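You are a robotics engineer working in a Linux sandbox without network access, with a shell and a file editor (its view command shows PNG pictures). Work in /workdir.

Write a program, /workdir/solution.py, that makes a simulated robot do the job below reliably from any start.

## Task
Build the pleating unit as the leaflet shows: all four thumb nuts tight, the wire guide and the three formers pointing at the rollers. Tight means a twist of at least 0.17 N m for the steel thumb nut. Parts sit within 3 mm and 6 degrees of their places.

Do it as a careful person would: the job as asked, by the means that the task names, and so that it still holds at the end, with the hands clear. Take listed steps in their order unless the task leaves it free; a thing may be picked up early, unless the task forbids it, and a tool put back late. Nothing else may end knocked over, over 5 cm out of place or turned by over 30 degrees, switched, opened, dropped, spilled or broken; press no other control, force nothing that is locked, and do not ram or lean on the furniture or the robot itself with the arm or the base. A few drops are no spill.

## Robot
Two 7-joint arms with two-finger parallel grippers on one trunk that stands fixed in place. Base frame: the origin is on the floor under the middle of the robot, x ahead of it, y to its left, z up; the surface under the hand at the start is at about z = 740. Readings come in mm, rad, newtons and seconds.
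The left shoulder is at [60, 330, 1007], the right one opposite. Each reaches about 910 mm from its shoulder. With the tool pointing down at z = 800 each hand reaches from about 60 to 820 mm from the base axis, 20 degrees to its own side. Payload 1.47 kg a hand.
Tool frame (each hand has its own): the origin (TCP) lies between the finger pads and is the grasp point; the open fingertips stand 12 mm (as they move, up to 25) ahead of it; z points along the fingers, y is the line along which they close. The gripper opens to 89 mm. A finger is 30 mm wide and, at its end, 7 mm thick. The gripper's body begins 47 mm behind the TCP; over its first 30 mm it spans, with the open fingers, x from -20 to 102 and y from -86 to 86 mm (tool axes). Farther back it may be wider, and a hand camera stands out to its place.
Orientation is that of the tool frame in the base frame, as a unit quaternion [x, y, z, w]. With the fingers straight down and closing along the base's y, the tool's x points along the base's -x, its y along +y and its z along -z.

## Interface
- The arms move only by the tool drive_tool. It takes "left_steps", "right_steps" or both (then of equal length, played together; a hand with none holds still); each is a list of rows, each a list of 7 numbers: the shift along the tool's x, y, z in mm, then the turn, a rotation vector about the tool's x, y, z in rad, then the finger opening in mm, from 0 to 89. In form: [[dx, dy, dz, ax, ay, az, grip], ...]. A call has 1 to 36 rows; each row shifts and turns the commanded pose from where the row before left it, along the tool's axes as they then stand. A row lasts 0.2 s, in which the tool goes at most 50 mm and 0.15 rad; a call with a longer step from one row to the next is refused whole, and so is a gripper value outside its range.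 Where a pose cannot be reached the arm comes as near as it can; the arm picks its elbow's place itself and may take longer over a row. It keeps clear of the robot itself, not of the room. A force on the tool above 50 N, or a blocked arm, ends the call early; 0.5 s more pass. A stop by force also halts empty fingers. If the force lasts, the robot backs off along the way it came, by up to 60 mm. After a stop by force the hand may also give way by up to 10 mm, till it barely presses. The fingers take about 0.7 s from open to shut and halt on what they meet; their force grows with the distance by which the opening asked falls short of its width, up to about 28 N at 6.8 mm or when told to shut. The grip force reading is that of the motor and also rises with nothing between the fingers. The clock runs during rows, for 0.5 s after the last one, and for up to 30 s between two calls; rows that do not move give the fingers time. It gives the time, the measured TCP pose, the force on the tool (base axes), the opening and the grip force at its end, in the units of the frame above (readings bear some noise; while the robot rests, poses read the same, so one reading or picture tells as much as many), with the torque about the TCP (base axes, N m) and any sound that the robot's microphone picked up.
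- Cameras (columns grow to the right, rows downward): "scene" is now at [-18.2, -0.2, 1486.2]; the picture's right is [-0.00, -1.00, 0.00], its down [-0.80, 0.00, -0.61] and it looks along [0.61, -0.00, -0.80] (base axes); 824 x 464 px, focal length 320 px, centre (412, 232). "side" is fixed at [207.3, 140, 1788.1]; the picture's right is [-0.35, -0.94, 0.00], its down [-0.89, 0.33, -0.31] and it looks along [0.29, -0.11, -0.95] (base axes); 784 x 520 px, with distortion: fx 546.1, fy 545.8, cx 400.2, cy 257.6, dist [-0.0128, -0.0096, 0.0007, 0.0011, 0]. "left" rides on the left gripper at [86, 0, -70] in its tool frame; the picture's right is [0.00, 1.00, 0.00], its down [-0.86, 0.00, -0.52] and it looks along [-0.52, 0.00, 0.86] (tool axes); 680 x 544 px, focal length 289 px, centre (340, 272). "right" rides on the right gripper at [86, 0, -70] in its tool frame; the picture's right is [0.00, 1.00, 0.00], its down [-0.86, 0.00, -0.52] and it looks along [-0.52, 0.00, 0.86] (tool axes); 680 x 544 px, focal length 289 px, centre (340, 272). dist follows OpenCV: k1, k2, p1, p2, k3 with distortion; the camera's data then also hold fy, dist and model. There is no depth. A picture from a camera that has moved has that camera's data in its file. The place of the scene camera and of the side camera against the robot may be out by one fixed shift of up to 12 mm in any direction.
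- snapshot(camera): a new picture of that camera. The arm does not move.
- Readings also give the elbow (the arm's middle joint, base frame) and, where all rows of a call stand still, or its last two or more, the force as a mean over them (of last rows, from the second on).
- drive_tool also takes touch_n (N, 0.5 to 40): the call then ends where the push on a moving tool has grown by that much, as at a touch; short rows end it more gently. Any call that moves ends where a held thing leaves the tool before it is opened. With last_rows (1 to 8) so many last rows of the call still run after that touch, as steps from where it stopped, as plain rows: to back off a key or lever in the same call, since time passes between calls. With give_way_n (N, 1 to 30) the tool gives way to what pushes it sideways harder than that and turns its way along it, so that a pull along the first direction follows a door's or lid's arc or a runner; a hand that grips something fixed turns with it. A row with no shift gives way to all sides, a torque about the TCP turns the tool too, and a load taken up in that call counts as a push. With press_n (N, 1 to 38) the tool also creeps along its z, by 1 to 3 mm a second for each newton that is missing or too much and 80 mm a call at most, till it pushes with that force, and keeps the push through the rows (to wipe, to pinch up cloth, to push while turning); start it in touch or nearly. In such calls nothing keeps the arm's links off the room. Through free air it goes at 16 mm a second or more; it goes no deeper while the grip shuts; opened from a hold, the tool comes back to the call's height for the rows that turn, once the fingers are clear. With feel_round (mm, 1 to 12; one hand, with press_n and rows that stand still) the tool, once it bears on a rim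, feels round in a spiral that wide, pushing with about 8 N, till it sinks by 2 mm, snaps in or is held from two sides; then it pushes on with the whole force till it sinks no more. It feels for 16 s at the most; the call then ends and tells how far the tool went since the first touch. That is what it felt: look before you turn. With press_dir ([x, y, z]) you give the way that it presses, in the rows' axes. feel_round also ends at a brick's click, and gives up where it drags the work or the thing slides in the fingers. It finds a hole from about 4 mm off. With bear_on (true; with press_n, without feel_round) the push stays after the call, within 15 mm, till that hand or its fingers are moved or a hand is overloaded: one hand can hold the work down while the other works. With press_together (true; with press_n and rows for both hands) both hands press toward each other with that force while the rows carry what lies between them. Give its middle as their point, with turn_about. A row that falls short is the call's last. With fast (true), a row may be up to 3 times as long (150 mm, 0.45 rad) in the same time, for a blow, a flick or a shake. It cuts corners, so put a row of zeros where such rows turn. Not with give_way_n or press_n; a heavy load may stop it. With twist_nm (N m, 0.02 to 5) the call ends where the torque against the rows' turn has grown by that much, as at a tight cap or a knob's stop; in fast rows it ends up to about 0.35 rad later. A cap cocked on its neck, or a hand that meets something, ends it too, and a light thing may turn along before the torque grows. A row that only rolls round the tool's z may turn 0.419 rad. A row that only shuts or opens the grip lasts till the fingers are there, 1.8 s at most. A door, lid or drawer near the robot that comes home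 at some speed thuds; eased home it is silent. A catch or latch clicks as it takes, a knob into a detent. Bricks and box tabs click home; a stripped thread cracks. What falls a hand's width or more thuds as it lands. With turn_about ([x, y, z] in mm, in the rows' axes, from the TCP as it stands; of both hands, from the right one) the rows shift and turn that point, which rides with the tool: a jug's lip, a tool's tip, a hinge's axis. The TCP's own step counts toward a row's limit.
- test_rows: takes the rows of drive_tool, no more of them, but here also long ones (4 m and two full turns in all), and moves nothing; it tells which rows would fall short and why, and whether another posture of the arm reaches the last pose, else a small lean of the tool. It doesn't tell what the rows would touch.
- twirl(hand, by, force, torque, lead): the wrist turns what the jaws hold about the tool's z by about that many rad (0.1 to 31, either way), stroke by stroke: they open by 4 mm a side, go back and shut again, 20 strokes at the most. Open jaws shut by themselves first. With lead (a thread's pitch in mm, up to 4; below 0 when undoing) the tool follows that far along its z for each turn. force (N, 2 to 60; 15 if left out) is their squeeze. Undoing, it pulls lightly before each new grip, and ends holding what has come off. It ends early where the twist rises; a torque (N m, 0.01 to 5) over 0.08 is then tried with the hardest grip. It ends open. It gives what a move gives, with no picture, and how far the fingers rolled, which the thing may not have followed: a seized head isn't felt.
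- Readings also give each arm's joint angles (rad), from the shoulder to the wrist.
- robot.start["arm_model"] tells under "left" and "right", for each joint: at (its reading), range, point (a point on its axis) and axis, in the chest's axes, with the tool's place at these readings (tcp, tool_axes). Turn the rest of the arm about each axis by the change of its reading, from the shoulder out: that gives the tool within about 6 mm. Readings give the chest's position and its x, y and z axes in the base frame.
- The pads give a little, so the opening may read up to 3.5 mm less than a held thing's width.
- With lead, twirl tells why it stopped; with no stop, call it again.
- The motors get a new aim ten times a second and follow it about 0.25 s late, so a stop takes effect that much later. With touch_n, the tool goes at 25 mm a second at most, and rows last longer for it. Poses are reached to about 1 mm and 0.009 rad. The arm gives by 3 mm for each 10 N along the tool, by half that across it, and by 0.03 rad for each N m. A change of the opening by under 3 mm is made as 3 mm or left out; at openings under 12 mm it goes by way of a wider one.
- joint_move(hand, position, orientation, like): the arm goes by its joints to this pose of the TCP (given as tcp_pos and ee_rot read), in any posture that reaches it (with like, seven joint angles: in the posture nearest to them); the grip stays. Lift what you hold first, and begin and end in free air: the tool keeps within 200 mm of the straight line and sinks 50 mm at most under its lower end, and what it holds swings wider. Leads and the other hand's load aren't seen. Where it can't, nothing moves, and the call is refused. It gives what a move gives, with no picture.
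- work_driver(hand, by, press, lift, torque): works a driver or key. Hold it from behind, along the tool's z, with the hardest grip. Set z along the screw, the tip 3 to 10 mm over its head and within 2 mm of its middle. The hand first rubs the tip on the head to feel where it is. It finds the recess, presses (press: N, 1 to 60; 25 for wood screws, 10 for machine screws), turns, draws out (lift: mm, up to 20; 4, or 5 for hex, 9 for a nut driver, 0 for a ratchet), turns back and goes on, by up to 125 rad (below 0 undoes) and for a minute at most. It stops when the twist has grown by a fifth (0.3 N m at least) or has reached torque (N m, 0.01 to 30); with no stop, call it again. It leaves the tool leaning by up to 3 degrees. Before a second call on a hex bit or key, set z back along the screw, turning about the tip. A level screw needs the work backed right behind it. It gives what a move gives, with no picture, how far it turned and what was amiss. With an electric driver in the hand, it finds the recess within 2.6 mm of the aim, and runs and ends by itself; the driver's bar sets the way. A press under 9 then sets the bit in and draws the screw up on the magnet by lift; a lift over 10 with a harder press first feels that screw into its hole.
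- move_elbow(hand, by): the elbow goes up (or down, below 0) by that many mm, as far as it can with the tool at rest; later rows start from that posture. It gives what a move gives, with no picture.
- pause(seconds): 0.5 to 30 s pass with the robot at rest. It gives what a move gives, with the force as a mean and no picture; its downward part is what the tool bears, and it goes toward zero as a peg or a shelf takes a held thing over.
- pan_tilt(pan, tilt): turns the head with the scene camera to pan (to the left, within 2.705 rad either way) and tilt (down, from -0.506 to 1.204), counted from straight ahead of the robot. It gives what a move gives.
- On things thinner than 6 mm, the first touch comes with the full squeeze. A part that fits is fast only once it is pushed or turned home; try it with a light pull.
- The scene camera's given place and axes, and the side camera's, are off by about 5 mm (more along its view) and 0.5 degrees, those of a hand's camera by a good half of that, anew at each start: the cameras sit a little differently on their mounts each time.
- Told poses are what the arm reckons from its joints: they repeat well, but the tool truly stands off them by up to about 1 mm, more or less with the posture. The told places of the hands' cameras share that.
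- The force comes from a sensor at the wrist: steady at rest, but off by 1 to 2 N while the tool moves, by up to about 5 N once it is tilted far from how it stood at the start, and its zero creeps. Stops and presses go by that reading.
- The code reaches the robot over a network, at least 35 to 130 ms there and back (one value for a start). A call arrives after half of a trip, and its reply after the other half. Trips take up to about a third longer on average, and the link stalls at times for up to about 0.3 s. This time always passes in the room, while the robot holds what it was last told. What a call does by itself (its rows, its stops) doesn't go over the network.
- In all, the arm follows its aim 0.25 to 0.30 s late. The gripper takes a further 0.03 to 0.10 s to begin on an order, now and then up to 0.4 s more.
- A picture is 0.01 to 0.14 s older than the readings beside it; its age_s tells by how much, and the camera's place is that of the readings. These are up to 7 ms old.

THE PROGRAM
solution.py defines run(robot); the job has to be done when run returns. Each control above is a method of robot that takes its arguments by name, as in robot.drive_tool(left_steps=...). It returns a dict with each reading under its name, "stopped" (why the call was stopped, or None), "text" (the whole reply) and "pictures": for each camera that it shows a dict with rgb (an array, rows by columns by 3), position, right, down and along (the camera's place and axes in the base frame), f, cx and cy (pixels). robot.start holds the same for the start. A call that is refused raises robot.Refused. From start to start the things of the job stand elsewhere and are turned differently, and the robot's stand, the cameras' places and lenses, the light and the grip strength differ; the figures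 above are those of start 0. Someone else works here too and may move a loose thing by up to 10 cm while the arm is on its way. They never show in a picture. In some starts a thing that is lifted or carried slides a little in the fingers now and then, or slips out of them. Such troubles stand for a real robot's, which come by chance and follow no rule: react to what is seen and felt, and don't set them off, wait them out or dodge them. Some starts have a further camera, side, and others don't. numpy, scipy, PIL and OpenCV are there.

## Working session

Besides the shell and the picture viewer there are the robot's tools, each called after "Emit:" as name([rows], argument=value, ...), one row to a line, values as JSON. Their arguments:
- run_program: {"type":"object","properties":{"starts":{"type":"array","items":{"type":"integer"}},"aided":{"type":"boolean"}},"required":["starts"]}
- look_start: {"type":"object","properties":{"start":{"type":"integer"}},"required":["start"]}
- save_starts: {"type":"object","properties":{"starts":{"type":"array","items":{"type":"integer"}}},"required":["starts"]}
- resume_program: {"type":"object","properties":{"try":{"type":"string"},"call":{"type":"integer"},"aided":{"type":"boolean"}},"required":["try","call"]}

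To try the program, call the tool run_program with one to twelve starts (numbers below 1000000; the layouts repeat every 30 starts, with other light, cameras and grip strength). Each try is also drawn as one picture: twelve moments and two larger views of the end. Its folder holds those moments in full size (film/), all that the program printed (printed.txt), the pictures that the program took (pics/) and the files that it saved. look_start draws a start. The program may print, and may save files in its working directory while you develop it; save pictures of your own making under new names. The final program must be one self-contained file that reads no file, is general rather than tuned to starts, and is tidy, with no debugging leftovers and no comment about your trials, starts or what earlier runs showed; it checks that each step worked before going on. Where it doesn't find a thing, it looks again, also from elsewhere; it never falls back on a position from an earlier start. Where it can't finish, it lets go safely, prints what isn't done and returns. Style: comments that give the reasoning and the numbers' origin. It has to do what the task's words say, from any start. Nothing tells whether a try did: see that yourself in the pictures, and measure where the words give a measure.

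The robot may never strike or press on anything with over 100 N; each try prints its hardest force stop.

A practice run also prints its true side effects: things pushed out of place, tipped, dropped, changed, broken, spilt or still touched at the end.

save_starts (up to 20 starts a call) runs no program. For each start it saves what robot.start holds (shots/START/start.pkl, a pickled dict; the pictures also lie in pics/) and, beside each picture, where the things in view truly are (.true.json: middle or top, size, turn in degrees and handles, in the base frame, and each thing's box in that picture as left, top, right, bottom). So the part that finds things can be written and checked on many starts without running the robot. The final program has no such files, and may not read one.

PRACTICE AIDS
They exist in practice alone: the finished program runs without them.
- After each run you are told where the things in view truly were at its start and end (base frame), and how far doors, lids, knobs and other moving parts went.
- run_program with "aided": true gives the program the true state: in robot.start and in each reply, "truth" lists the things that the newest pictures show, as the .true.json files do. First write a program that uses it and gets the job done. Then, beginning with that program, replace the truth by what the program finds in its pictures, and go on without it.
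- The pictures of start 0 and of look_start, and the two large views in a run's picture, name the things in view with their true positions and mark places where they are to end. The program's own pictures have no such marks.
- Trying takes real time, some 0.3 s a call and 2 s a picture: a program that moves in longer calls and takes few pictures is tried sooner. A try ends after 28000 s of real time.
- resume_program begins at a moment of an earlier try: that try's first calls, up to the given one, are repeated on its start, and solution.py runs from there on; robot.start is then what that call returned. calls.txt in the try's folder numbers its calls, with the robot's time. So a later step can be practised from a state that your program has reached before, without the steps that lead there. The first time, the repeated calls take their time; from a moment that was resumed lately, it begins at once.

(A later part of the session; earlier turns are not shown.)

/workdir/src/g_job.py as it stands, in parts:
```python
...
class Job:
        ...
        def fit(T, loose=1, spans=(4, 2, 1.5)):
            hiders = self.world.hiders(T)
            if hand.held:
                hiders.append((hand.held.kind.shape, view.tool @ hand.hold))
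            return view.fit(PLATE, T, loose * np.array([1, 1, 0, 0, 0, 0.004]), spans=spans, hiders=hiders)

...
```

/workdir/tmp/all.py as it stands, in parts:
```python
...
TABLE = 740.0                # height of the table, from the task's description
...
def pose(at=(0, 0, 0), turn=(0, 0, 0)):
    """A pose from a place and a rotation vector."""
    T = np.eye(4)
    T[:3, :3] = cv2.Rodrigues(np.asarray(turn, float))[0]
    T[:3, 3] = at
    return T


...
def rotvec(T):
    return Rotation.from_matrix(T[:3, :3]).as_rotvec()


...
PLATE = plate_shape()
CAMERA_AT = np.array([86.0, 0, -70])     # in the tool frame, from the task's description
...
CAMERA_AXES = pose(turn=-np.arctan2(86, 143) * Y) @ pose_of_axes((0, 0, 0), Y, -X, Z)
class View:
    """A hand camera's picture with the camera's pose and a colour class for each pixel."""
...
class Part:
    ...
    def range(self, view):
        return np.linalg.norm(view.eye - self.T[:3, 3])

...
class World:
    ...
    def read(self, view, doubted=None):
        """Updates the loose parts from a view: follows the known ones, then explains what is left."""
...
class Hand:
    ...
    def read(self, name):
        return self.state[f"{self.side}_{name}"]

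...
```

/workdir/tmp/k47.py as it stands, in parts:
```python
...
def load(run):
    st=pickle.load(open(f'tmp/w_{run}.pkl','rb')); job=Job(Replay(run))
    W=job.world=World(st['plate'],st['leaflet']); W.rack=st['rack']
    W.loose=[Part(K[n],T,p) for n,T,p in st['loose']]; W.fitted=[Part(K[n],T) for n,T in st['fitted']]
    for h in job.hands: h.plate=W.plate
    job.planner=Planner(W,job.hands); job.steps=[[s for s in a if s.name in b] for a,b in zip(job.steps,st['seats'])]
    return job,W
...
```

Emit:
run_program(starts=[210,211,212,213,214,215,216,217,218,219,220,226], aided=false)

```text
start 210: the program ran to its end; ended at 1727 s after 603 calls; force stops 0; side effects: none; picture: runs/025_start210/film.png
truly, at the start (base frame, mm): gold saddle middle [441.0, 203.0, 751.0], turned -55.0 degrees; gold saddle middle [489.0, -419.0, 751.0], turned 178.0 degrees; bare metal roller middle [681.0, 289.0, 764.0], turned -98.0 degrees; black saddle middle [470.0, 33.0, 756.0], turned -99.0 degrees; black saddle middle [416.0, -63.0, 756.0], turned -47.0 degrees; red rubber roller middle [749.0, 280.0, 764.0], turned -98.0 degrees; blue saddle middle [415.0, 108.0, 748.0], turned 110.0 degrees; blue saddle middle [746.0, -132.0, 748.0], turned 155.0 degrees; orange wire guide middle [687.0, -330.0, 761.0], turned -108.0 degrees; yellow pleat former middle [677.0, -187.0, 758.0], turned -178.0 degrees; green pleat former middle [767.0, -325.0, 756.0], turned -150.0 degrees; purple pleat former middle [792.0, -228.0, 755.0], turned -62.0 degrees; steel thumb nut middle [603.0, -188.0, 747.0], turned 50.0 degrees; steel thumb nut middle [523.0, -256.0, 747.0], turned 32.0 degrees; steel thumb nut middle [377.0, -259.0, 747.0], turned 115.0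 degrees; steel thumb nut middle [586.0, -280.0, 747.0], turned -116.0 degrees
truly, at the end (base frame, mm): gold saddle middle [637.0, -112.0, 765.0], turned -89.0 degrees; gold saddle middle [638.0, 112.0, 765.0], turned 90.0 degrees; bare metal roller middle [638.0, 0.0, 775.0], turned 90.0 degrees; black saddle middle [638.0, 112.0, 792.0], turned -90.0 degrees; black saddle middle [638.0, -112.0, 792.0], turned -90.0 degrees; red rubber roller middle [638.0, 0.0, 808.0], turned 90.0 degrees; blue saddle middle [638.0, -112.0, 816.0], turned 90.0 degrees; blue saddle middle [638.0, 112.0, 816.0], turned 90.0 degrees; orange wire guide middle [571.0, 66.0, 775.0], turned -90.0 degrees; yellow pleat former middle [571.0, 22.0, 772.0], turned -90.0 degrees; green pleat former middle [571.0, -21.0, 770.0], turned -90.0 degrees; purple pleat former middle [571.0, -66.0, 769.0], turned -89.0 degrees; steel thumb nut middle [664.0, 112.0, 831.0], turned 157.0 degrees; steel thumb nut middle [663.0, -112.0, 831.0], turned 9.0 degrees; steel thumb nut middle [611.0, -112.0, 831.0], turned 93.0 degrees; steel thumb nut middle [612.0, 112.0, 831.0], turned -127.0 degrees

start 211: the program ran to its end; ended at 1847 s after 788 calls; force stops 0; side effects: none; picture: runs/025_start211/film.png
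truly, at the start (base frame, mm): gold saddle middle [459.0, 315.0, 751.0], turned 48.0 degrees; gold saddle middle [357.0, -177.0, 751.0], turned 21.0 degrees; bare metal roller middle [685.0, 320.0, 764.0], turned -66.0 degrees; black saddle middle [389.0, 58.0, 756.0], turned 90.0 degrees; black saddle middle [420.0, -253.0, 756.0], turned 24.0 degrees; red rubber roller middle [747.0, 347.0, 764.0], turned -66.0 degrees; blue saddle middle [561.0, 186.0, 748.0], turned -111.0 degrees; blue saddle middle [670.0, -196.0, 748.0], turned 137.0 degrees; orange wire guide middle [740.0, -325.0, 761.0], turned 73.0 degrees; yellow pleat former middle [730.0, -106.0, 758.0], turned 27.0 degrees; green pleat former middle [634.0, -352.0, 756.0], turned -21.0 degrees; purple pleat former middle [773.0, -265.0, 755.0], turned -95.0 degrees; steel thumb nut middle [594.0, -174.0, 747.0], turned -169.0 degrees; steel thumb nut middle [474.0, -131.0, 747.0], turned -32.0 degrees; steel thumb nut middle [550.0, -254.0, 747.0], turned 69.0 degrees; steel thumb nut middle [543.0, -409.0, 747.0], turned 161.0 degrees
truly, at the end (base frame, mm): gold saddle middle [638.0, 113.0, 765.0], turned 90.0 degrees; gold saddle middle [638.0, -112.0, 765.0], turned -90.0 degrees; bare metal roller middle [638.0, 1.0, 775.0], turned -90.0 degrees; black saddle middle [638.0, 113.0, 792.0], turned 90.0 degrees; black saddle middle [638.0, -113.0, 792.0], turned 90.0 degrees; red rubber roller middle [638.0, 1.0, 808.0], turned -90.0 degrees; blue saddle middle [637.0, 111.0, 816.0], turned -90.0 degrees; blue saddle middle [637.0, -111.0, 816.0], turned 91.0 degrees; orange wire guide middle [571.0, 66.0, 775.0], turned -90.0 degrees; yellow pleat former middle [571.0, 22.0, 772.0], turned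 -90.0 degrees; green pleat former middle [571.0, -22.0, 770.0], turned -90.0 degrees; purple pleat former middle [571.0, -65.0, 769.0], turned -90.0 degrees; steel thumb nut middle [664.0, -112.0, 831.0], turned -115.0 degrees; steel thumb nut middle [612.0, 112.0, 831.0], turned 4.0 degrees; steel thumb nut middle [612.0, -112.0, 831.0], turned 65.0 degrees; steel thumb nut middle [664.0, 112.0, 831.0], turned -97.0 degrees

start 212: the program ran to its end; ended at 1858 s after 668 calls; force stops 0; side effects: none; picture: runs/025_start212/film.png
truly, at the start (base frame, mm): gold saddle middle [354.0, 83.0, 751.0], turned -94.0 degrees; gold saddle middle [435.0, 90.0, 751.0], turned 151.0 degrees; bare metal roller middle [606.0, 302.0, 764.0], turned -99.0 degrees; black saddle middle [778.0, 329.0, 756.0], turned 153.0 degrees; black saddle middle [507.0, -489.0, 756.0], turned -52.0 degrees; red rubber roller middle [673.0, 291.0, 764.0], turned -99.0 degrees; blue saddle middle [441.0, 336.0, 748.0], turned 39.0 degrees; blue saddle middle [435.0, -203.0, 748.0], turned -50.0 degrees; orange wire guide middle [810.0, -302.0, 761.0], turned -49.0 degrees; yellow pleat former middle [766.0, -1.0, 758.0], turned 29.0 degrees; green pleat former middle [625.0, -359.0, 756.0], turned 110.0 degrees; purple pleat former middle [749.0, -166.0, 755.0], turned -177.0 degrees; steel thumb nut middle [519.0, -205.0, 747.0], turned -59.0 degrees; steel thumb nut middle [664.0, -214.0, 747.0], turned 129.0 degrees; steel thumb nut middle [675.0, -288.0, 747.0], turned 52.0 degrees; steel thumb nut middle [498.0, -323.0, 747.0], turned 1.0 degrees
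truly, at the end (base frame, mm): gold saddle middle [637.0, 112.0, 765.0], turned -90.0 degrees; gold saddle middle [636.0, -111.0, 765.0], turned 90.0 degrees; bare metal roller middle [637.0, 1.0, 775.0], turned 90.0 degrees; black saddle middle [638.0, 112.0, 792.0], turned 89.0 degrees; black saddle middle [636.0, -112.0, 792.0], turned -90.0 degrees; red rubber roller middle [637.0, 0.0, 808.0], turned 89.0 degrees; blue saddle middle [638.0, 112.0, 816.0], turned 90.0 degrees; blue saddle middle [636.0, -112.0, 816.0], turned -91.0 degrees; orange wire guide middle [571.0, 66.0, 775.0], turned -90.0 degrees; yellow pleat former middle [570.0, 22.0, 772.0], turned -90.0 degrees; green pleat former middle [570.0, -21.0, 770.0], turned -90.0 degrees; purple pleat former middle [570.0, -65.0, 769.0], turned -90.0 degrees; steel thumb nut middle [610.0, -112.0, 831.0], turned -85.0 degrees; steel thumb nut middle [612.0, 112.0, 831.0], turned 102.0 degrees; steel thumb nut middle [664.0, 112.0, 831.0], turned 95.0 degrees; steel thumb nut middle [662.0, -112.0, 831.0], turned -4.0 degrees

start 213: the program ran to its end; ended at 569 s after 346 calls; force stops 0; side effects: none; picture: runs/025_start213/film.png
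truly, at the start (base frame, mm): gold saddle middle [594.0, 379.0, 751.0], turned -23.0 degrees; gold saddle middle [629.0, -291.0, 751.0], turned 98.0 degrees; bare metal roller middle [680.0, 457.0, 764.0], turned -78.0 degrees; black saddle middle [493.0, 445.0, 756.0], turned -140.0 degrees; black saddle middle [369.0, 27.0, 756.0], turned 47.0 degrees; red rubber roller middle [746.0, 471.0, 764.0], turned -78.0 degrees; blue saddle middle [441.0, 233.0, 748.0], turned -5.0 degrees; blue saddle middle [432.0, -77.0, 748.0], turned -114.0 degrees; orange wire guide middle [698.0, -171.0, 761.0], turned -88.0 degrees; yellow pleat former middle [610.0, -100.0, 758.0], turned 80.0 degrees; green pleat former middle [586.0, -161.0, 756.0], turned -75.0 degrees; purple pleat former middle [695.0, -102.0, 755.0], turned -107.0 degrees; steel thumb nut middle [487.0, 32.0, 747.0], turned 21.0 degrees; steel thumb nut middle [604.0, -43.0, 747.0], turned -54.0 degrees; steel thumb nut middle [523.0, -49.0, 747.0], turned 162.0 degrees; steel thumb nut middle [497.0, -211.0, 747.0], turned -179.0 degrees
truly, at the end (base frame, mm): gold saddle middle [638.0, 262.0, 765.0], turned -90.0 degrees; gold saddle middle [638.0, 38.0, 765.0], turned 89.0 degrees; bare metal roller middle [638.0, 149.0, 775.0], turned -90.0 degrees; black saddle middle [638.0, 38.0, 792.0], turned -90.0 degrees; black saddle middle [639.0, 262.0, 792.0], turned 90.0 degrees; red rubber roller middle [869.0, 528.0, 756.0], turned -69.0 degrees; blue saddle middle [441.0, 233.0, 748.0], turned -5.0 degrees; blue saddle middle [432.0, -77.0, 748.0], turned -114.0 degrees; orange wire guide middle [698.0, -171.0, 761.0], turned -88.0 degrees; yellow pleat former middle [610.0, -100.0, 758.0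], turned 80.0 degrees; green pleat former middle [586.0, -161.0, 756.0], turned -75.0 degrees; purple pleat former middle [695.0, -102.0, 755.0], turned -107.0 degrees; steel thumb nut middle [487.0, 32.0, 747.0], turned 21.0 degrees; steel thumb nut middle [604.0, -43.0, 747.0], turned -54.0 degrees; steel thumb nut middle [523.0, -49.0, 747.0], turned 162.0 degrees; steel thumb nut middle [497.0, -211.0, 747.0], turned -179.0 degrees
Not finished: there is no way to take hold of the red roller where it lies. Not fitted: red roller, left blue saddle, right blue saddle, near left thumb nut, near right thumb nut, far left thumb nut, far right thumb nut, purple former, green former, yellow former, orange wire guide.

start 214: the program ran to its end; ended at 2895 s after 832 calls; force stops 0; side effects: none; picture: runs/025_start214/film.png
truly, at the start (base frame, mm): gold saddle middle [499.0, 356.0, 751.0], turned -107.0 degrees; gold saddle middle [420.0, -269.0, 751.0], turned -153.0 degrees; bare metal roller middle [646.0, 281.0, 764.0], turned -57.0 degrees; black saddle middle [755.0, 105.0, 756.0], turned -3.0 degrees; black saddle middle [468.0, -44.0, 756.0], turned 160.0 degrees; red rubber roller middle [703.0, 318.0, 764.0], turned -57.0 degrees; blue saddle middle [487.0, 282.0, 748.0], turned 167.0 degrees; blue saddle middle [398.0, -388.0, 748.0], turned -176.0 degrees; orange wire guide middle [709.0, -288.0, 761.0], turned -11.0 degrees; yellow pleat former middle [747.0, -173.0, 758.0], turned 67.0 degrees; green pleat former middle [862.0, -408.0, 756.0], turned -70.0 degrees; purple pleat former middle [639.0, -190.0, 755.0], turned -5.0 degrees; steel thumb nut middle [504.0, -184.0, 747.0], turned 134.0 degrees; steel thumb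 nut middle [545.0, -254.0, 747.0], turned -93.0 degrees; steel thumb nut middle [644.0, -284.0, 747.0], turned 47.0 degrees; steel thumb nut middle [556.0, -319.0, 747.0], turned -176.0 degrees
truly, at the end (base frame, mm): gold saddle middle [637.0, 112.0, 765.0], turned -90.0 degrees; gold saddle middle [637.0, -112.0, 765.0], turned -90.0 degrees; bare metal roller middle [637.0, 0.0, 775.0], turned -90.0 degrees; black saddle middle [637.0, 112.0, 792.0], turned 90.0 degrees; black saddle middle [637.0, -111.0, 792.0], turned 90.0 degrees; red rubber roller middle [637.0, 1.0, 808.0], turned -90.0 degrees; blue saddle middle [637.0, 112.0, 816.0], turned 90.0 degrees; blue saddle middle [637.0, -112.0, 816.0], turned -91.0 degrees; orange wire guide middle [571.0, 67.0, 775.0], turned -90.0 degrees; yellow pleat former middle [570.0, 23.0, 772.0], turned -90.0 degrees; green pleat former middle [570.0, -21.0, 770.0], turned -90.0 degrees; purple pleat former middle [571.0, -65.0, 769.0], turned -90.0 degrees; steel thumb nut middle [663.0, -112.0, 831.0], turned 100.0 degrees; steel thumb nut middle [663.0, 112.0, 831.0], turned 125.0 degrees; steel thumb nut middle [611.0, 112.0, 831.0], turned 18.0 degrees; steel thumb nut middle [611.0, -112.0, 831.0], turned 169.0 degrees

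start 215: the program ran to its end; ended at 1906 s after 688 calls; force stops 0; side effects: none; picture: runs/025_start215/film.png
truly, at the start (base frame, mm): gold saddle middle [328.0, 335.0, 751.0], turned 46.0 degrees; gold saddle middle [587.0, -415.0, 751.0], turned 10.0 degrees; bare metal roller middle [649.0, 397.0, 764.0], turned -86.0 degrees; black saddle middle [573.0, 383.0, 756.0], turned 142.0 degrees; black saddle middle [444.0, 131.0, 756.0], turned 50.0 degrees; red rubber roller middle [716.0, 401.0, 764.0], turned -86.0 degrees; blue saddle middle [762.0, 174.0, 748.0], turned -165.0 degrees; blue saddle middle [509.0, -181.0, 748.0], turned 23.0 degrees; orange wire guide middle [903.0, -183.0, 761.0], turned -114.0 degrees; yellow pleat former middle [744.0, 91.0, 758.0], turned 73.0 degrees; green pleat former middle [725.0, -362.0, 756.0], turned 113.0 degrees; purple pleat former middle [735.0, -20.0, 755.0], turned -151.0 degrees; steel thumb nut middle [561.0, -93.0, 747.0], turned -174.0 degrees; steel thumb nut middle [657.0, -90.0, 747.0], turned -63.0 degrees; steel thumb nut middle [696.0, -139.0, 747.0], turned 159.0 degrees; steel thumb nut middle [613.0, -241.0, 747.0], turned -49.0 degrees
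truly, at the end (base frame, mm): gold saddle middle [638.0, 212.0, 765.0], turned 90.0 degrees; gold saddle middle [637.0, -12.0, 765.0], turned 90.0 degrees; bare metal roller middle [638.0, 100.0, 775.0], turned 90.0 degrees; black saddle middle [637.0, -13.0, 792.0], turned 90.0 degrees; black saddle middle [638.0, 212.0, 792.0], turned 90.0 degrees; red rubber roller middle [637.0, 101.0, 808.0], turned 90.0 degrees; blue saddle middle [638.0, -13.0, 816.0], turned -90.0 degrees; blue saddle middle [638.0, 212.0, 816.0], turned 90.0 degrees; orange wire guide middle [571.0, 166.0, 775.0], turned -90.0 degrees; yellow pleat former middle [570.0, 122.0, 772.0], turned -90.0 degrees; green pleat former middle [571.0, 78.0, 770.0], turned -90.0 degrees; purple pleat former middle [571.0, 34.0, 769.0], turned -90.0 degrees; steel thumb nut middle [612.0, 212.0, 831.0], turned -139.0 degrees; steel thumb nut middle [664.0, 212.0, 831.0], turned -75.0 degrees; steel thumb nut middle [611.0, -12.0, 831.0], turned 135.0 degrees; steel thumb nut middle [663.0, -12.0, 831.0], turned -77.0 degrees

start 216: the program ran to its end; ended at 2076 s after 615 calls; force stops 0; side effects: none; picture: runs/025_start216/film.png
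truly, at the start (base frame, mm): gold saddle middle [539.0, 214.0, 751.0], turned 107.0 degrees; gold saddle middle [384.0, 16.0, 751.0], turned -132.0 degrees; bare metal roller middle [667.0, 328.0, 764.0], turned -102.0 degrees; black saddle middle [417.0, 329.0, 756.0], turned -44.0 degrees; black saddle middle [707.0, -118.0, 756.0], turned 2.0 degrees; red rubber roller middle [733.0, 313.0, 764.0], turned -102.0 degrees; blue saddle middle [473.0, 437.0, 748.0], turned -84.0 degrees; blue saddle middle [435.0, -281.0, 748.0], turned 112.0 degrees; orange wire guide middle [824.0, -326.0, 761.0], turned -119.0 degrees; yellow pleat former middle [761.0, -98.0, 758.0], turned -165.0 degrees; green pleat former middle [656.0, -392.0, 756.0], turned -9.0 degrees; purple pleat former middle [719.0, -206.0, 755.0], turned -122.0 degrees; steel thumb nut middle [654.0, -165.0, 747.0], turned -135.0 degrees; steel thumb nut middle [554.0, -261.0, 747.0], turned 127.0 degrees; steel thumb nut middle [783.0, -245.0, 747.0], turned -15.0 degrees; steel thumb nut middle [581.0, -352.0, 747.0], turned -55.0 degrees
truly, at the end (base frame, mm): gold saddle middle [638.0, -112.0, 765.0], turned -89.0 degrees; gold saddle middle [637.0, 112.0, 765.0], turned -90.0 degrees; bare metal roller middle [638.0, 0.0, 775.0], turned 90.0 degrees; black saddle middle [637.0, 112.0, 792.0], turned -90.0 degrees; black saddle middle [638.0, -112.0, 792.0], turned -91.0 degrees; red rubber roller middle [638.0, 1.0, 808.0], turned 90.0 degrees; blue saddle middle [637.0, 112.0, 816.0], turned -90.0 degrees; blue saddle middle [638.0, -112.0, 816.0], turned 90.0 degrees; orange wire guide middle [571.0, 67.0, 775.0], turned -90.0 degrees; yellow pleat former middle [571.0, 22.0, 772.0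], turned -90.0 degrees; green pleat former middle [571.0, -22.0, 770.0], turned -90.0 degrees; purple pleat former middle [571.0, -65.0, 769.0], turned -90.0 degrees; steel thumb nut middle [611.0, 112.0, 831.0], turned -72.0 degrees; steel thumb nut middle [664.0, -112.0, 831.0], turned 111.0 degrees; steel thumb nut middle [663.0, 112.0, 831.0], turned 29.0 degrees; steel thumb nut middle [612.0, -112.0, 831.0], turned -65.0 degrees

start 217: the program ran to its end; ended at 2122 s after 809 calls; force stops 0; side effects: none; picture: runs/025_start217/film.png
truly, at the start (base frame, mm): gold saddle middle [399.0, 412.0, 751.0], turned 8.0 degrees; gold saddle middle [481.0, -286.0, 751.0], turned -130.0 degrees; bare metal roller middle [701.0, 380.0, 764.0], turned -84.0 degrees; black saddle middle [637.0, 442.0, 756.0], turned 4.0 degrees; black saddle middle [438.0, -55.0, 756.0], turned 96.0 degrees; red rubber roller middle [769.0, 387.0, 764.0], turned -84.0 degrees; blue saddle middle [481.0, 329.0, 748.0], turned 88.0 degrees; blue saddle middle [733.0, 54.0, 748.0], turned -171.0 degrees; orange wire guide middle [612.0, -241.0, 761.0], turned 102.0 degrees; yellow pleat former middle [747.0, -57.0, 758.0], turned 118.0 degrees; green pleat former middle [764.0, -298.0, 756.0], turned -124.0 degrees; purple pleat former middle [760.0, -190.0, 755.0], turned -31.0 degrees; steel thumb nut middle [653.0, -118.0, 747.0], turned -91.0 degrees; steel thumb nut middle [568.0, -74.0, 747.0], turned -57.0 degrees; steel thumb nut middle [551.0, -185.0, 747.0], turned -76.0 degrees; steel thumb nut middle [620.0, -167.0, 747.0], turned 126.0 degrees
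truly, at the end (base frame, mm): gold saddle middle [638.0, 212.0, 765.0], turned -90.0 degrees; gold saddle middle [638.0, -12.0, 765.0], turned -90.0 degrees; bare metal roller middle [638.0, 100.0, 775.0], turned -90.0 degrees; black saddle middle [638.0, 213.0, 792.0], turned -90.0 degrees; black saddle middle [638.0, -13.0, 792.0], turned 90.0 degrees; red rubber roller middle [637.0, 101.0, 808.0], turned -90.0 degrees; blue saddle middle [638.0, 212.0, 816.0], turned 90.0 degrees; blue saddle middle [638.0, -12.0, 816.0], turned -90.0 degrees; orange wire guide middle [570.0, 167.0, 775.0], turned -90.0 degrees; yellow pleat former middle [571.0, 122.0, 772.0], turned -90.0 degrees; green pleat former middle [571.0, 78.0, 770.0], turned -90.0 degrees; purple pleat former middle [571.0, 34.0, 769.0], turned -90.0 degrees; steel thumb nut middle [663.0, 212.0, 831.0], turned -112.0 degrees; steel thumb nut middle [611.0, 212.0, 831.0], turned 4.0 degrees; steel thumb nut middle [664.0, -12.0, 831.0], turned -97.0 degrees; steel thumb nut middle [612.0, -12.0, 831.0], turned 98.0 degrees

start 218: the program ran to its end; ended at 1621 s after 619 calls; force stops 0; side effects: none; picture: runs/025_start218/film.png
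truly, at the start (base frame, mm): gold saddle middle [429.0, 414.0, 751.0], turned 107.0 degrees; gold saddle middle [509.0, -185.0, 751.0], turned 64.0 degrees; bare metal roller middle [647.0, 380.0, 764.0], turned -85.0 degrees; black saddle middle [794.0, 403.0, 756.0], turned 162.0 degrees; black saddle middle [402.0, 157.0, 756.0], turned -158.0 degrees; red rubber roller middle [715.0, 386.0, 764.0], turned -85.0 degrees; blue saddle middle [510.0, 292.0, 748.0], turned -97.0 degrees; blue saddle middle [382.0, -265.0, 748.0], turned 11.0 degrees; orange wire guide middle [691.0, -300.0, 761.0], turned -124.0 degrees; yellow pleat former middle [701.0, -150.0, 758.0], turned -98.0 degrees; green pleat former middle [807.0, -296.0, 756.0], turned -3.0 degrees; purple pleat former middle [675.0, -220.0, 755.0], turned -103.0 degrees; steel thumb nut middle [489.0, -43.0, 747.0], turned -163.0 degrees; steel thumb nut middle [594.0, -166.0, 747.0], turned 76.0 degrees; steel thumb nut middle [510.0, -288.0, 747.0], turned 57.0 degrees; steel thumb nut middle [604.0, -221.0, 747.0], turned -103.0 degrees
truly, at the end (base frame, mm): gold saddle middle [637.0, 161.0, 765.0], turned 90.0 degrees; gold saddle middle [637.0, -62.0, 765.0], turned 90.0 degrees; bare metal roller middle [637.0, 50.0, 775.0], turned 90.0 degrees; black saddle middle [638.0, -63.0, 792.0], turned 90.0 degrees; black saddle middle [638.0, 162.0, 792.0], turned -90.0 degrees; red rubber roller middle [638.0, 51.0, 808.0], turned -90.0 degrees; blue saddle middle [637.0, 162.0, 816.0], turned -90.0 degrees; blue saddle middle [638.0, -62.0, 816.0], turned 90.0 degrees; orange wire guide middle [571.0, 116.0, 775.0], turned -90.0 degrees; yellow pleat former middle [570.0, 72.0, 772.0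], turned -90.0 degrees; green pleat former middle [571.0, 28.0, 770.0], turned -90.0 degrees; purple pleat former middle [570.0, -16.0, 769.0], turned -90.0 degrees; steel thumb nut middle [611.0, -62.0, 831.0], turned 157.0 degrees; steel thumb nut middle [611.0, 162.0, 831.0], turned 130.0 degrees; steel thumb nut middle [663.0, 162.0, 831.0], turned 140.0 degrees; steel thumb nut middle [663.0, -62.0, 831.0], turned -128.0 degrees

start 219: the program ran to its end; ended at 1627 s after 608 calls; force stops 0; side effects: none; picture: runs/025_start219/film.png
truly, at the start (base frame, mm): gold saddle middle [545.0, 362.0, 751.0], turned -56.0 degrees; gold saddle middle [808.0, -14.0, 751.0], turned -167.0 degrees; bare metal roller middle [724.0, 377.0, 764.0], turned -66.0 degrees; black saddle middle [610.0, 282.0, 756.0], turned 168.0 degrees; black saddle middle [857.0, -374.0, 756.0], turned -121.0 degrees; red rubber roller middle [786.0, 405.0, 764.0], turned -66.0 degrees; blue saddle middle [480.0, 267.0, 748.0], turned 149.0 degrees; blue saddle middle [455.0, -307.0, 748.0], turned 141.0 degrees; orange wire guide middle [753.0, -277.0, 761.0], turned -117.0 degrees; yellow pleat former middle [681.0, -145.0, 758.0], turned 14.0 degrees; green pleat former middle [718.0, -375.0, 756.0], turned -93.0 degrees; purple pleat former middle [776.0, -206.0, 755.0], turned 70.0 degrees; steel thumb nut middle [550.0, -136.0, 747.0], turned -164.0 degrees; steel thumb nut middle [527.0, -59.0, 747.0], turned -76.0 degrees; steel thumb nut middle [523.0, -286.0, 747.0], turned 56.0 degrees; steel thumb nut middle [618.0, -317.0, 747.0], turned -105.0 degrees
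truly, at the end (base frame, mm): gold saddle middle [687.0, 160.0, 765.0], turned -91.0 degrees; gold saddle middle [683.0, -65.0, 765.0], turned -92.0 degrees; bare metal roller middle [685.0, 47.0, 775.0], turned -91.0 degrees; black saddle middle [687.0, 160.0, 792.0], turned 89.0 degrees; black saddle middle [684.0, -64.0, 792.0], turned -91.0 degrees; red rubber roller middle [686.0, 48.0, 808.0], turned -91.0 degrees; blue saddle middle [687.0, 159.0, 816.0], turned 88.0 degrees; blue saddle middle [684.0, -64.0, 816.0], turned 89.0 degrees; orange wire guide middle [620.0, 114.0, 775.0], turned -91.0 degrees; yellow pleat former middle [619.0, 70.0, 772.0], turned -91.0 degrees; green pleat former middle [618.0, 27.0, 770.0], turned -91.0 degrees; purple pleat former middle [618.0, -18.0, 769.0], turned -91.0 degrees; steel thumb nut middle [662.0, 160.0, 831.0], turned -132.0 degrees; steel thumb nut middle [714.0, 159.0, 831.0], turned -53.0 degrees; steel thumb nut middle [710.0, -65.0, 831.0], turned 40.0 degrees; steel thumb nut middle [658.0, -64.0, 831.0], turned -116.0 degrees

start 220: the program ran to its end; ended at 1850 s after 659 calls; force stops 0; side effects: none; picture: runs/025_start220/film.png
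truly, at the start (base frame, mm): gold saddle middle [418.0, 25.0, 751.0], turned 34.0 degrees; gold saddle middle [519.0, -163.0, 751.0], turned -11.0 degrees; bare metal roller middle [481.0, 392.0, 756.0], turned -52.0 degrees; black saddle middle [365.0, 184.0, 756.0], turned -125.0 degrees; black saddle middle [438.0, -94.0, 756.0], turned -118.0 degrees; red rubber roller middle [687.0, 439.0, 764.0], turned -83.0 degrees; blue saddle middle [732.0, 262.0, 748.0], turned -33.0 degrees; blue saddle middle [391.0, -322.0, 748.0], turned 137.0 degrees; orange wire guide middle [694.0, -234.0, 761.0], turned -103.0 degrees; yellow pleat former middle [758.0, -5.0, 758.0], turned 159.0 degrees; green pleat former middle [780.0, -276.0, 756.0], turned -127.0 degrees; purple pleat former middle [735.0, -161.0, 755.0], turned 95.0 degrees; steel thumb nut middle [552.0, -81.0, 747.0], turned -70.0 degrees; steel thumb nut middle [615.0, -133.0, 747.0], turned 150.0 degrees; steel thumb nut middle [587.0, -247.0, 747.0], turned -74.0 degrees; steel thumb nut middle [641.0, -303.0, 747.0], turned -123.0 degrees
truly, at the end (base frame, mm): gold saddle middle [637.0, 212.0, 765.0], turned 90.0 degrees; gold saddle middle [638.0, -11.0, 765.0], turned 90.0 degrees; bare metal roller middle [637.0, 101.0, 775.0], turned 90.0 degrees; black saddle middle [638.0, 212.0, 792.0], turned -90.0 degrees; black saddle middle [637.0, -11.0, 792.0], turned -90.0 degrees; red rubber roller middle [637.0, 100.0, 808.0], turned 90.0 degrees; blue saddle middle [638.0, 212.0, 816.0], turned -91.0 degrees; blue saddle middle [637.0, -11.0, 816.0], turned 90.0 degrees; orange wire guide middle [571.0, 167.0, 775.0], turned -90.0 degrees; yellow pleat former middle [571.0, 122.0, 772.0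], turned -90.0 degrees; green pleat former middle [570.0, 79.0, 770.0], turned -90.0 degrees; purple pleat former middle [570.0, 34.0, 769.0], turned -90.0 degrees; steel thumb nut middle [611.0, 212.0, 831.0], turned -39.0 degrees; steel thumb nut middle [663.0, 212.0, 831.0], turned -162.0 degrees; steel thumb nut middle [663.0, -12.0, 831.0], turned -98.0 degrees; steel thumb nut middle [611.0, -12.0, 831.0], turned -132.0 degrees

start 226: the program ran to its end; ended at 1634 s after 630 calls; force stops 0; side effects: none; picture: runs/025_start226/film.png
truly, at the start (base frame, mm): gold saddle middle [511.0, 119.0, 751.0], turned 133.0 degrees; gold saddle middle [411.0, -92.0, 751.0], turned -134.0 degrees; bare metal roller middle [674.0, 381.0, 764.0], turned -93.0 degrees; black saddle middle [505.0, 390.0, 756.0], turned 8.0 degrees; black saddle middle [782.0, -393.0, 756.0], turned -162.0 degrees; red rubber roller middle [742.0, 378.0, 764.0], turned -93.0 degrees; blue saddle middle [819.0, 331.0, 748.0], turned -126.0 degrees; blue saddle middle [787.0, -45.0, 748.0], turned -8.0 degrees; orange wire guide middle [643.0, -199.0, 761.0], turned -51.0 degrees; yellow pleat former middle [617.0, -134.0, 758.0], turned -78.0 degrees; green pleat former middle [816.0, -294.0, 756.0], turned 4.0 degrees; purple pleat former middle [753.0, -215.0, 755.0], turned -87.0 degrees; steel thumb nut middle [424.0, -25.0, 747.0], turned -168.0 degrees; steel thumb nut middle [508.0, -115.0, 747.0], turned 137.0 degrees; steel thumb nut middle [567.0, -259.0, 747.0], turned -70.0 degrees; steel thumb nut middle [567.0, -349.0, 747.0], turned -61.0 degrees
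truly, at the end (base frame, mm): gold saddle middle [687.0, -62.0, 765.0], turned 89.0 degrees; gold saddle middle [687.0, 163.0, 765.0], turned -90.0 degrees; bare metal roller middle [687.0, 52.0, 775.0], turned 90.0 degrees; black saddle middle [687.0, 162.0, 792.0], turned 90.0 degrees; black saddle middle [688.0, -62.0, 792.0], turned -90.0 degrees; red rubber roller middle [687.0, 51.0, 808.0], turned 90.0 degrees; blue saddle middle [687.0, 163.0, 816.0], turned -90.0 degrees; blue saddle middle [688.0, -62.0, 816.0], turned -90.0 degrees; orange wire guide middle [621.0, 116.0, 775.0], turned -90.0 degrees; yellow pleat former middle [621.0, 72.0, 772.0], turned -90.0 degrees; green pleat former middle [621.0, 28.0, 770.0], turned -90.0 degrees; purple pleat former middle [620.0, -15.0, 769.0], turned -90.0 degrees; steel thumb nut middle [661.0, 162.0, 831.0], turned -133.0 degrees; steel thumb nut middle [713.0, 162.0, 831.0], turned 164.0 degrees; steel thumb nut middle [713.0, -62.0, 831.0], turned -84.0 degrees; steel thumb nut middle [661.0, -62.0, 831.0], turned -72.0 degrees
```

View /workdir/runs/025_start213/film.png

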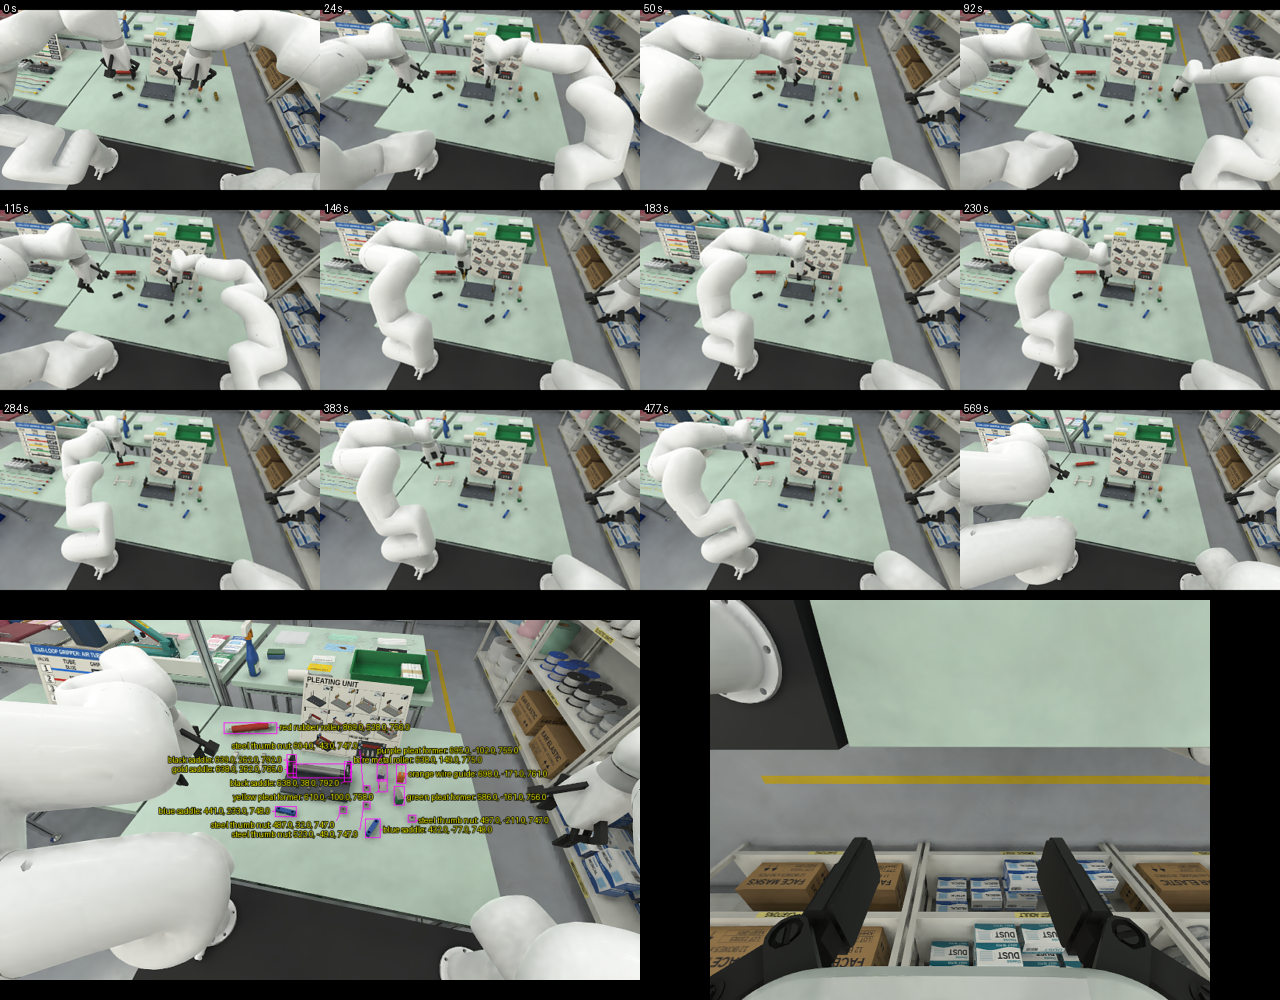

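```bash
cd /workdir && ls runs/025_start213 && head -5 runs/025_start213/calls.txt | cut -c1-250 && grep -n -iE "left the tool|stopped|refus" runs/025_start213/calls.txt | cut -c1-220 | head -30; for d in runs/025_*; do echo $d $(cat $d/printed.txt | head -3 | cut -c1-100) $(grep -c "left the tool" $d/calls.txt); done
```

```text
calls.txt
film
film.png
pics
printed.txt
solution.py
1 2.8 s joint_move
2 5.4 s joint_move
3 5.6 s test_rows
4 9.2 s drive_tool
5 9.2 s snapshot
runs/025_start210 0
runs/025_start211 0
runs/025_start212 0
runs/025_start213 Not finished: there is no way to take hold of the red roller where it lies. Not fitted: red roller, 0
runs/025_start214 0
runs/025_start215 0
runs/025_start216 0
runs/025_start217 0
runs/025_start218 0
runs/025_start219 0
runs/025_start220 0
runs/025_start226 0
```

```bash
cd /workdir && awk '$2>225 && $2<310' runs/025_start213/calls.txt | tr '\n' ';' | sed 's/drive_tool/D/g; s/test_rows/T/g; s/snapshot/SNAP/g'; echo; ls runs/025_start213/pics | grep png | tr '\n' ' '; ls runs/025_start213/film
```

```text
138 227.2 s D;139 229.6 s D;140 230.6 s D;141 232.2 s D;142 232.2 s T;143 233.6 s D;144 233.7 s SNAP;145 234.2 s T;146 237.0 s D;147 237.0 s SNAP;148 237.2 s T;149 238.3 s D;150 239.7 s D;151 242.7 s D;152 243.9 s D;153 243.9 s SNAP;154 245.6 s D;155 245.7 s T;156 249.8 s D;157 249.9 s SNAP;158 251.8 s D;159 253.4 s D;160 255.9 s D;161 258.7 s D;162 261.1 s D;163 262.1 s D;164 263.7 s D;165 263.7 s T;166 265.1 s D;167 265.2 s SNAP;168 265.6 s T;169 269.4 s D;170 269.4 s SNAP;171 270.4 s T;172 271.6 s D;173 273.0 s D;174 276.0 s D;175 277.2 s D;176 277.2 s SNAP;177 279.0 s D;178 279.7 s D;179 281.1 s D;180 281.2 s SNAP;181 283.9 s T;182 287.3 s D;183 287.4 s SNAP;184 287.6 s T;185 290.6 s D;186 290.7 s SNAP;187 292.8 s T;188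 297.0 s D;189 297.1 s SNAP;190 297.2 s T;191 301.4 s D;192 301.5 s SNAP;193 301.7 s T;194 304.0 s D;195 304.1 s SNAP;196 306.0 s T;
000_left.png 000_right.png 000_scene.png 000_side.png 006_left.png 010_left.png 015_right.png 018_right.png 022_right.png 025_right.png 029_right.png 032_right.png 040_left.png 044_left.png 047_left.png 051_left.png 058_right.png 066_right.png 071_right.png 087_right.png 094_left.png 101_left.png 106_left.png 120_left.png 123_left.png 130_left.png 135_left.png 148_left.png 152_left.png 158_left.png 163_left.png 173_left.png 176_left.png 183_left.png 187_left.png 198_left.png 201_left.png 208_left.png 212_left.png 216_left.png 219_left.png 222_left.png 226_left.png 229_left.png 232_left.png 236_left.png 241_right.png 244_right.png 250_left.png 253_left.png 259_right.png 262_right.png 267_left.png 271_left.png 276_right.png 281_left.png 284_left.png 290_right.png 293_right.png 298_left.png 301_left.png 305_left.png 308_left.png 311_left.png 316_right.png 319_right.png 325_left.png 328_left.png 331_left.png 335_left.png 340_right.png 343_right.png 348_left.png 351_left.png 355_left.png 360_right.png 363_right.png 368_left.png 371_left.png 377_right.png 380_right.png 386_left.png 389_left.png 00_0s.png
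01_24s.png
02_50s.png
03_92s.png
04_115s.png
05_146s.png
06_183s.png
07_230s.png
08_284s.png
09_383s.png
10_477s.png
11_569s.png
```

```bash
cd /workdir && python - <<'E'
import cv2,numpy as np,glob
fs=sorted(glob.glob('runs/025_start213/pics/*_left.png'))
fs=[f for f in fs if 195<=int(f.split('/')[-1][:3])<=216]
print(fs)
ims=[cv2.putText(cv2.imread(f),f.split('/')[-1],(10,30),0,1,(0,0,255),2) for f in fs]
while len(ims)%3: ims.append(ims[0]*0)
im=np.vstack([np.hstack(ims[i:i+3]) for i in range(0,len(ims),3)])
cv2.imwrite('tmp/a.png',cv2.resize(im,None,fx=.7,fy=.7,interpolation=cv2.INTER_AREA))
E
for n in 198 201 208 212; do python -c "
import json;d=json.load(open('/workdir/runs/025_start213/pics/${n}_left.json'));print($n,{k:d[k] for k in d if k in('position','along','right')})"; done
```

```text
['runs/025_start213/pics/198_left.png', 'runs/025_start213/pics/201_left.png', 'runs/025_start213/pics/208_left.png', 'runs/025_start213/pics/212_left.png', 'runs/025_start213/pics/216_left.png']
198 {'position': [725.2, 39.1, 980.7], 'right': [0.0039, -1.0, -0.0027], 'along': [-0.5166, 0.0003, -0.8563]}
201 {'position': [764.8, 387.9, 970.3], 'right': [-0.9744, -0.2249, 0.0001], 'along': [-0.1164, 0.5036, -0.8561]}
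208 {'position': [764.9, 387.2, 848.3], 'right': [-0.9764, -0.2163, -0.0058], 'along': [-0.1071, 0.5064, -0.8556]}
212 {'position': [765.2, 386.9, 976.6], 'right': [-0.9764, -0.216, -0.0053], 'along': [-0.1073, 0.5062, -0.8557]}
```

View /workdir/tmp/a.png

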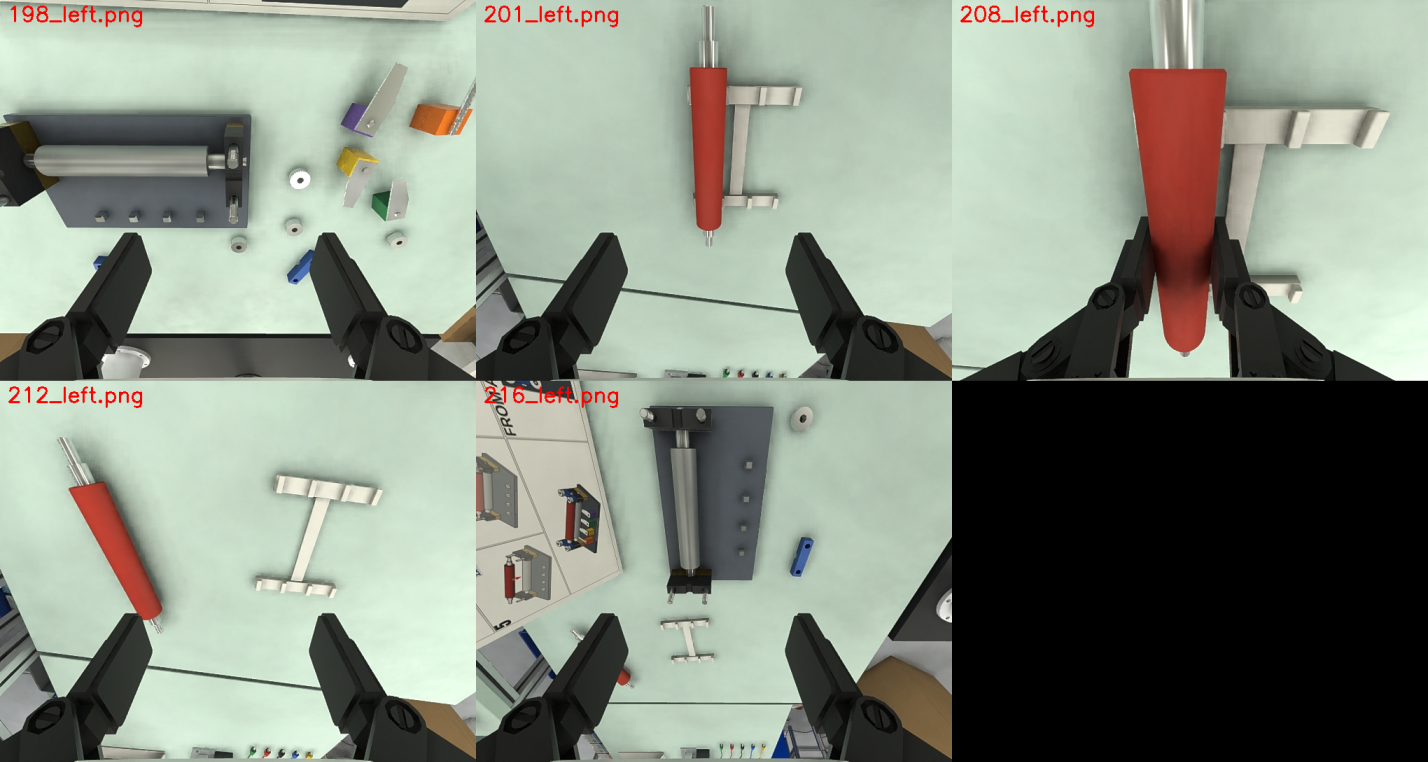

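```bash
cd /workdir && cat runs/025_start219/pics/006_left.json; echo; cat > tmp/k52.py <<'E'
exec(open('dev/lib.py').read())
dbg=dbg_fit=lambda *a,**k:None
def pic(f):
    d=json.load(open(f[:-3]+'json')); d['rgb']=cv2.imread(f)[:,:,::-1].copy()
    R=np.column_stack([d[k] for k in('right','down','along')])@CAMERA_AXES[:3,:3].T
    return d,np.array(d['position'])-R@CAMERA_AT
run=sys.argv[1]; px,py=float(sys.argv[2]),float(sys.argv[3])
fs=sorted(glob.glob(f'runs/{run}/pics/*.png'),key=lambda x:int(os.path.basename(x).split('_')[0])); fs=[f for f in fs if '/000_' not in f]
snaps=[l.split() for l in open(f'runs/{run}/calls.txt') if 'snapshot' in l]
for f,s in zip(fs,snaps):
    d,tcp=pic(f); v=View(d,tcp,89)
    best=max((v.fit(PLATE,pose((px+x,py+y,TABLE)),(8,8,0,0,0,.04),spans=(14,8,5,3,2,1.5)) for x in(-5,5) for y in(-5,5)),key=lambda r:r[1])
    if best[1]>.6: print(os.path.basename(f)[:-4],s[0],s[1],tcp.round(),best[0][:2,3].round(1),round(np.degrees(rotvec(best[0])[2]),2),round(best[1],2))
E
python tmp/k52.py 025_start219 652 50
```

```text
{"position": [577.4, -22.2, 1080.1], "right": [-1.0, 0.0077, 0.0023], "down": [0.0078, 0.8541, 0.5201], "along": [0.002, 0.5201, -0.8541], "f": 288.6, "cx": 340.0, "cy": 272.0, "age_s": 0.018}
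006_left 5 8.6 [ 578.   64. 1011.] [652.   49.4] -0.01 0.64
009_left 8 11.4 [ 579.  288. 1011.] [650.9  50. ] -0.37 0.83
014_right 12 17.8 [ 579.  -64. 1009.] [648.6  48.1] -0.17 0.72
021_right 18 24.1 [592. -21. 914.] [648.9  49.9] -0.58 0.66
025_right 21 27.9 [562.  -3. 940.] [648.2  53.9] -0.42 0.68
028_right 24 31.5 [562.  29. 909.] [651.2  52.4] 0.32 0.65
032_right 27 35.2 [593.  48. 929.] [655.7  55.3] -0.35 0.63
039_left 33 48.0 [587. 114. 916.] [651.   50.8] -0.71 0.6
043_left 36 51.7 [556.  96. 940.] [651.   51.2] -0.85 0.67
054_left 45 78.1 [543. 363. 901.] [650.5  47.9] -0.13 0.88
061_left 51 85.2 [544. 363. 775.] [649.8  43.5] -0.26 0.85
083_left 68 113.3 [687. 162. 911.] [651.   50.2] 0.42 0.65
089_right 73 123.0 [749. -27. 898.] [650.5  54.6] 0.39 0.7
096_right 79 133.0 [801. -15. 768.] [654.1  45. ] -0.23 0.75
101_right 83 140.6 [688. -69. 882.] [648.6  49.7] 0.33 0.65
108_right 89 153.3 [689. -69. 882.] [648.5  50.8] 0.13 0.64
127_right 105 194.2 [688. -68. 910.] [646.3  48.2] -1.05 0.62
154_left 129 234.3 [684.  47. 911.] [650.5  46.8] -1.19 0.61
158_left 132 243.0 [609. 282. 901.] [648.   45.8] -1.25 0.71
212_right 181 321.8 [673. -63. 909.] [648.6  52.1] -1.04 0.66
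276_left 240 417.5 [480. 268. 899.] [649.   45.7] -1.78 0.6
282_left 246 424.7 [479. 267. 768.] [650.5  47. ] 2.38 0.62
346_right 305 660.8 [ 618. -316.  899.] [649.9  48.4] -1.24 0.93
394_right 350 868.2 [ 523. -285.  900.] [647.4  49.2] -1.0 1.0
436_right 389 1069.2 [704. -67. 909.] [651.3  48. ] -1.08 0.64
447_left 400 1086.2 [526. -59. 769.] [648.6  44.8] -0.93 0.67
539_right 487 1431.0 [ 775. -204.  898.] [656.  51.] -1.1 0.64
588_right 535 1505.8 [ 698. -374.  899.] [650.5  48.4] -1.11 0.9
642_right 588 1595.1 [ 736. -266.  899.] [650.8  51.5] -0.5 0.68
648_right 594 1602.5 [ 736. -267.  781.] [651.2  45.5] -0.82 0.76
```

```bash
cd /workdir && awk '$2>132 && $2<200' runs/025_start219/calls.txt | tr '\n' ';' | sed 's/drive_tool/D/g; s/test_rows/T/g; s/snapshot/SNAP/g'; echo; python - <<'E'
import cv2,numpy as np,glob
fs=sorted(glob.glob('runs/025_start219/pics/*_right.png'))
fs=[f for f in fs if 96<=int(f.split('/')[-1][:3])<=127]
print(fs)
ims=[cv2.putText(cv2.imread(f),f.split('/')[-1],(10,30),0,1,(0,0,255),2) for f in fs]
while len(ims)%3: ims.append(ims[0]*0)
im=np.vstack([np.hstack(ims[i:i+3]) for i in range(0,len(ims),3)])
cv2.imwrite('tmp/a.png',cv2.resize(im,None,fx=.8,fy=.8,interpolation=cv2.INTER_AREA))
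E
```

```text
78 132.9 s D;79 133.0 s SNAP;80 134.9 s D;81 135.1 s T;82 140.5 s D;83 140.6 s SNAP;84 142.7 s D;85 145.5 s D;86 149.2 s D;87 151.3 s D;88 153.2 s D;89 153.3 s SNAP;90 155.3 s D;91 156.9 s D;92 158.6 s D;93 160.3 s D;94 161.9 s D;95 164.8 s D;96 168.5 s D;97 170.4 s D;98 187.6 s D;99 188.4 s D;100 189.6 s D;101 190.7 s D;102 192.6 s D;103 192.7 s T;104 194.2 s D;105 194.2 s SNAP;106 195.5 s T;107 199.5 s D;108 199.7 s T;
['runs/025_start219/pics/096_right.png', 'runs/025_start219/pics/101_right.png', 'runs/025_start219/pics/108_right.png', 'runs/025_start219/pics/127_right.png']
```

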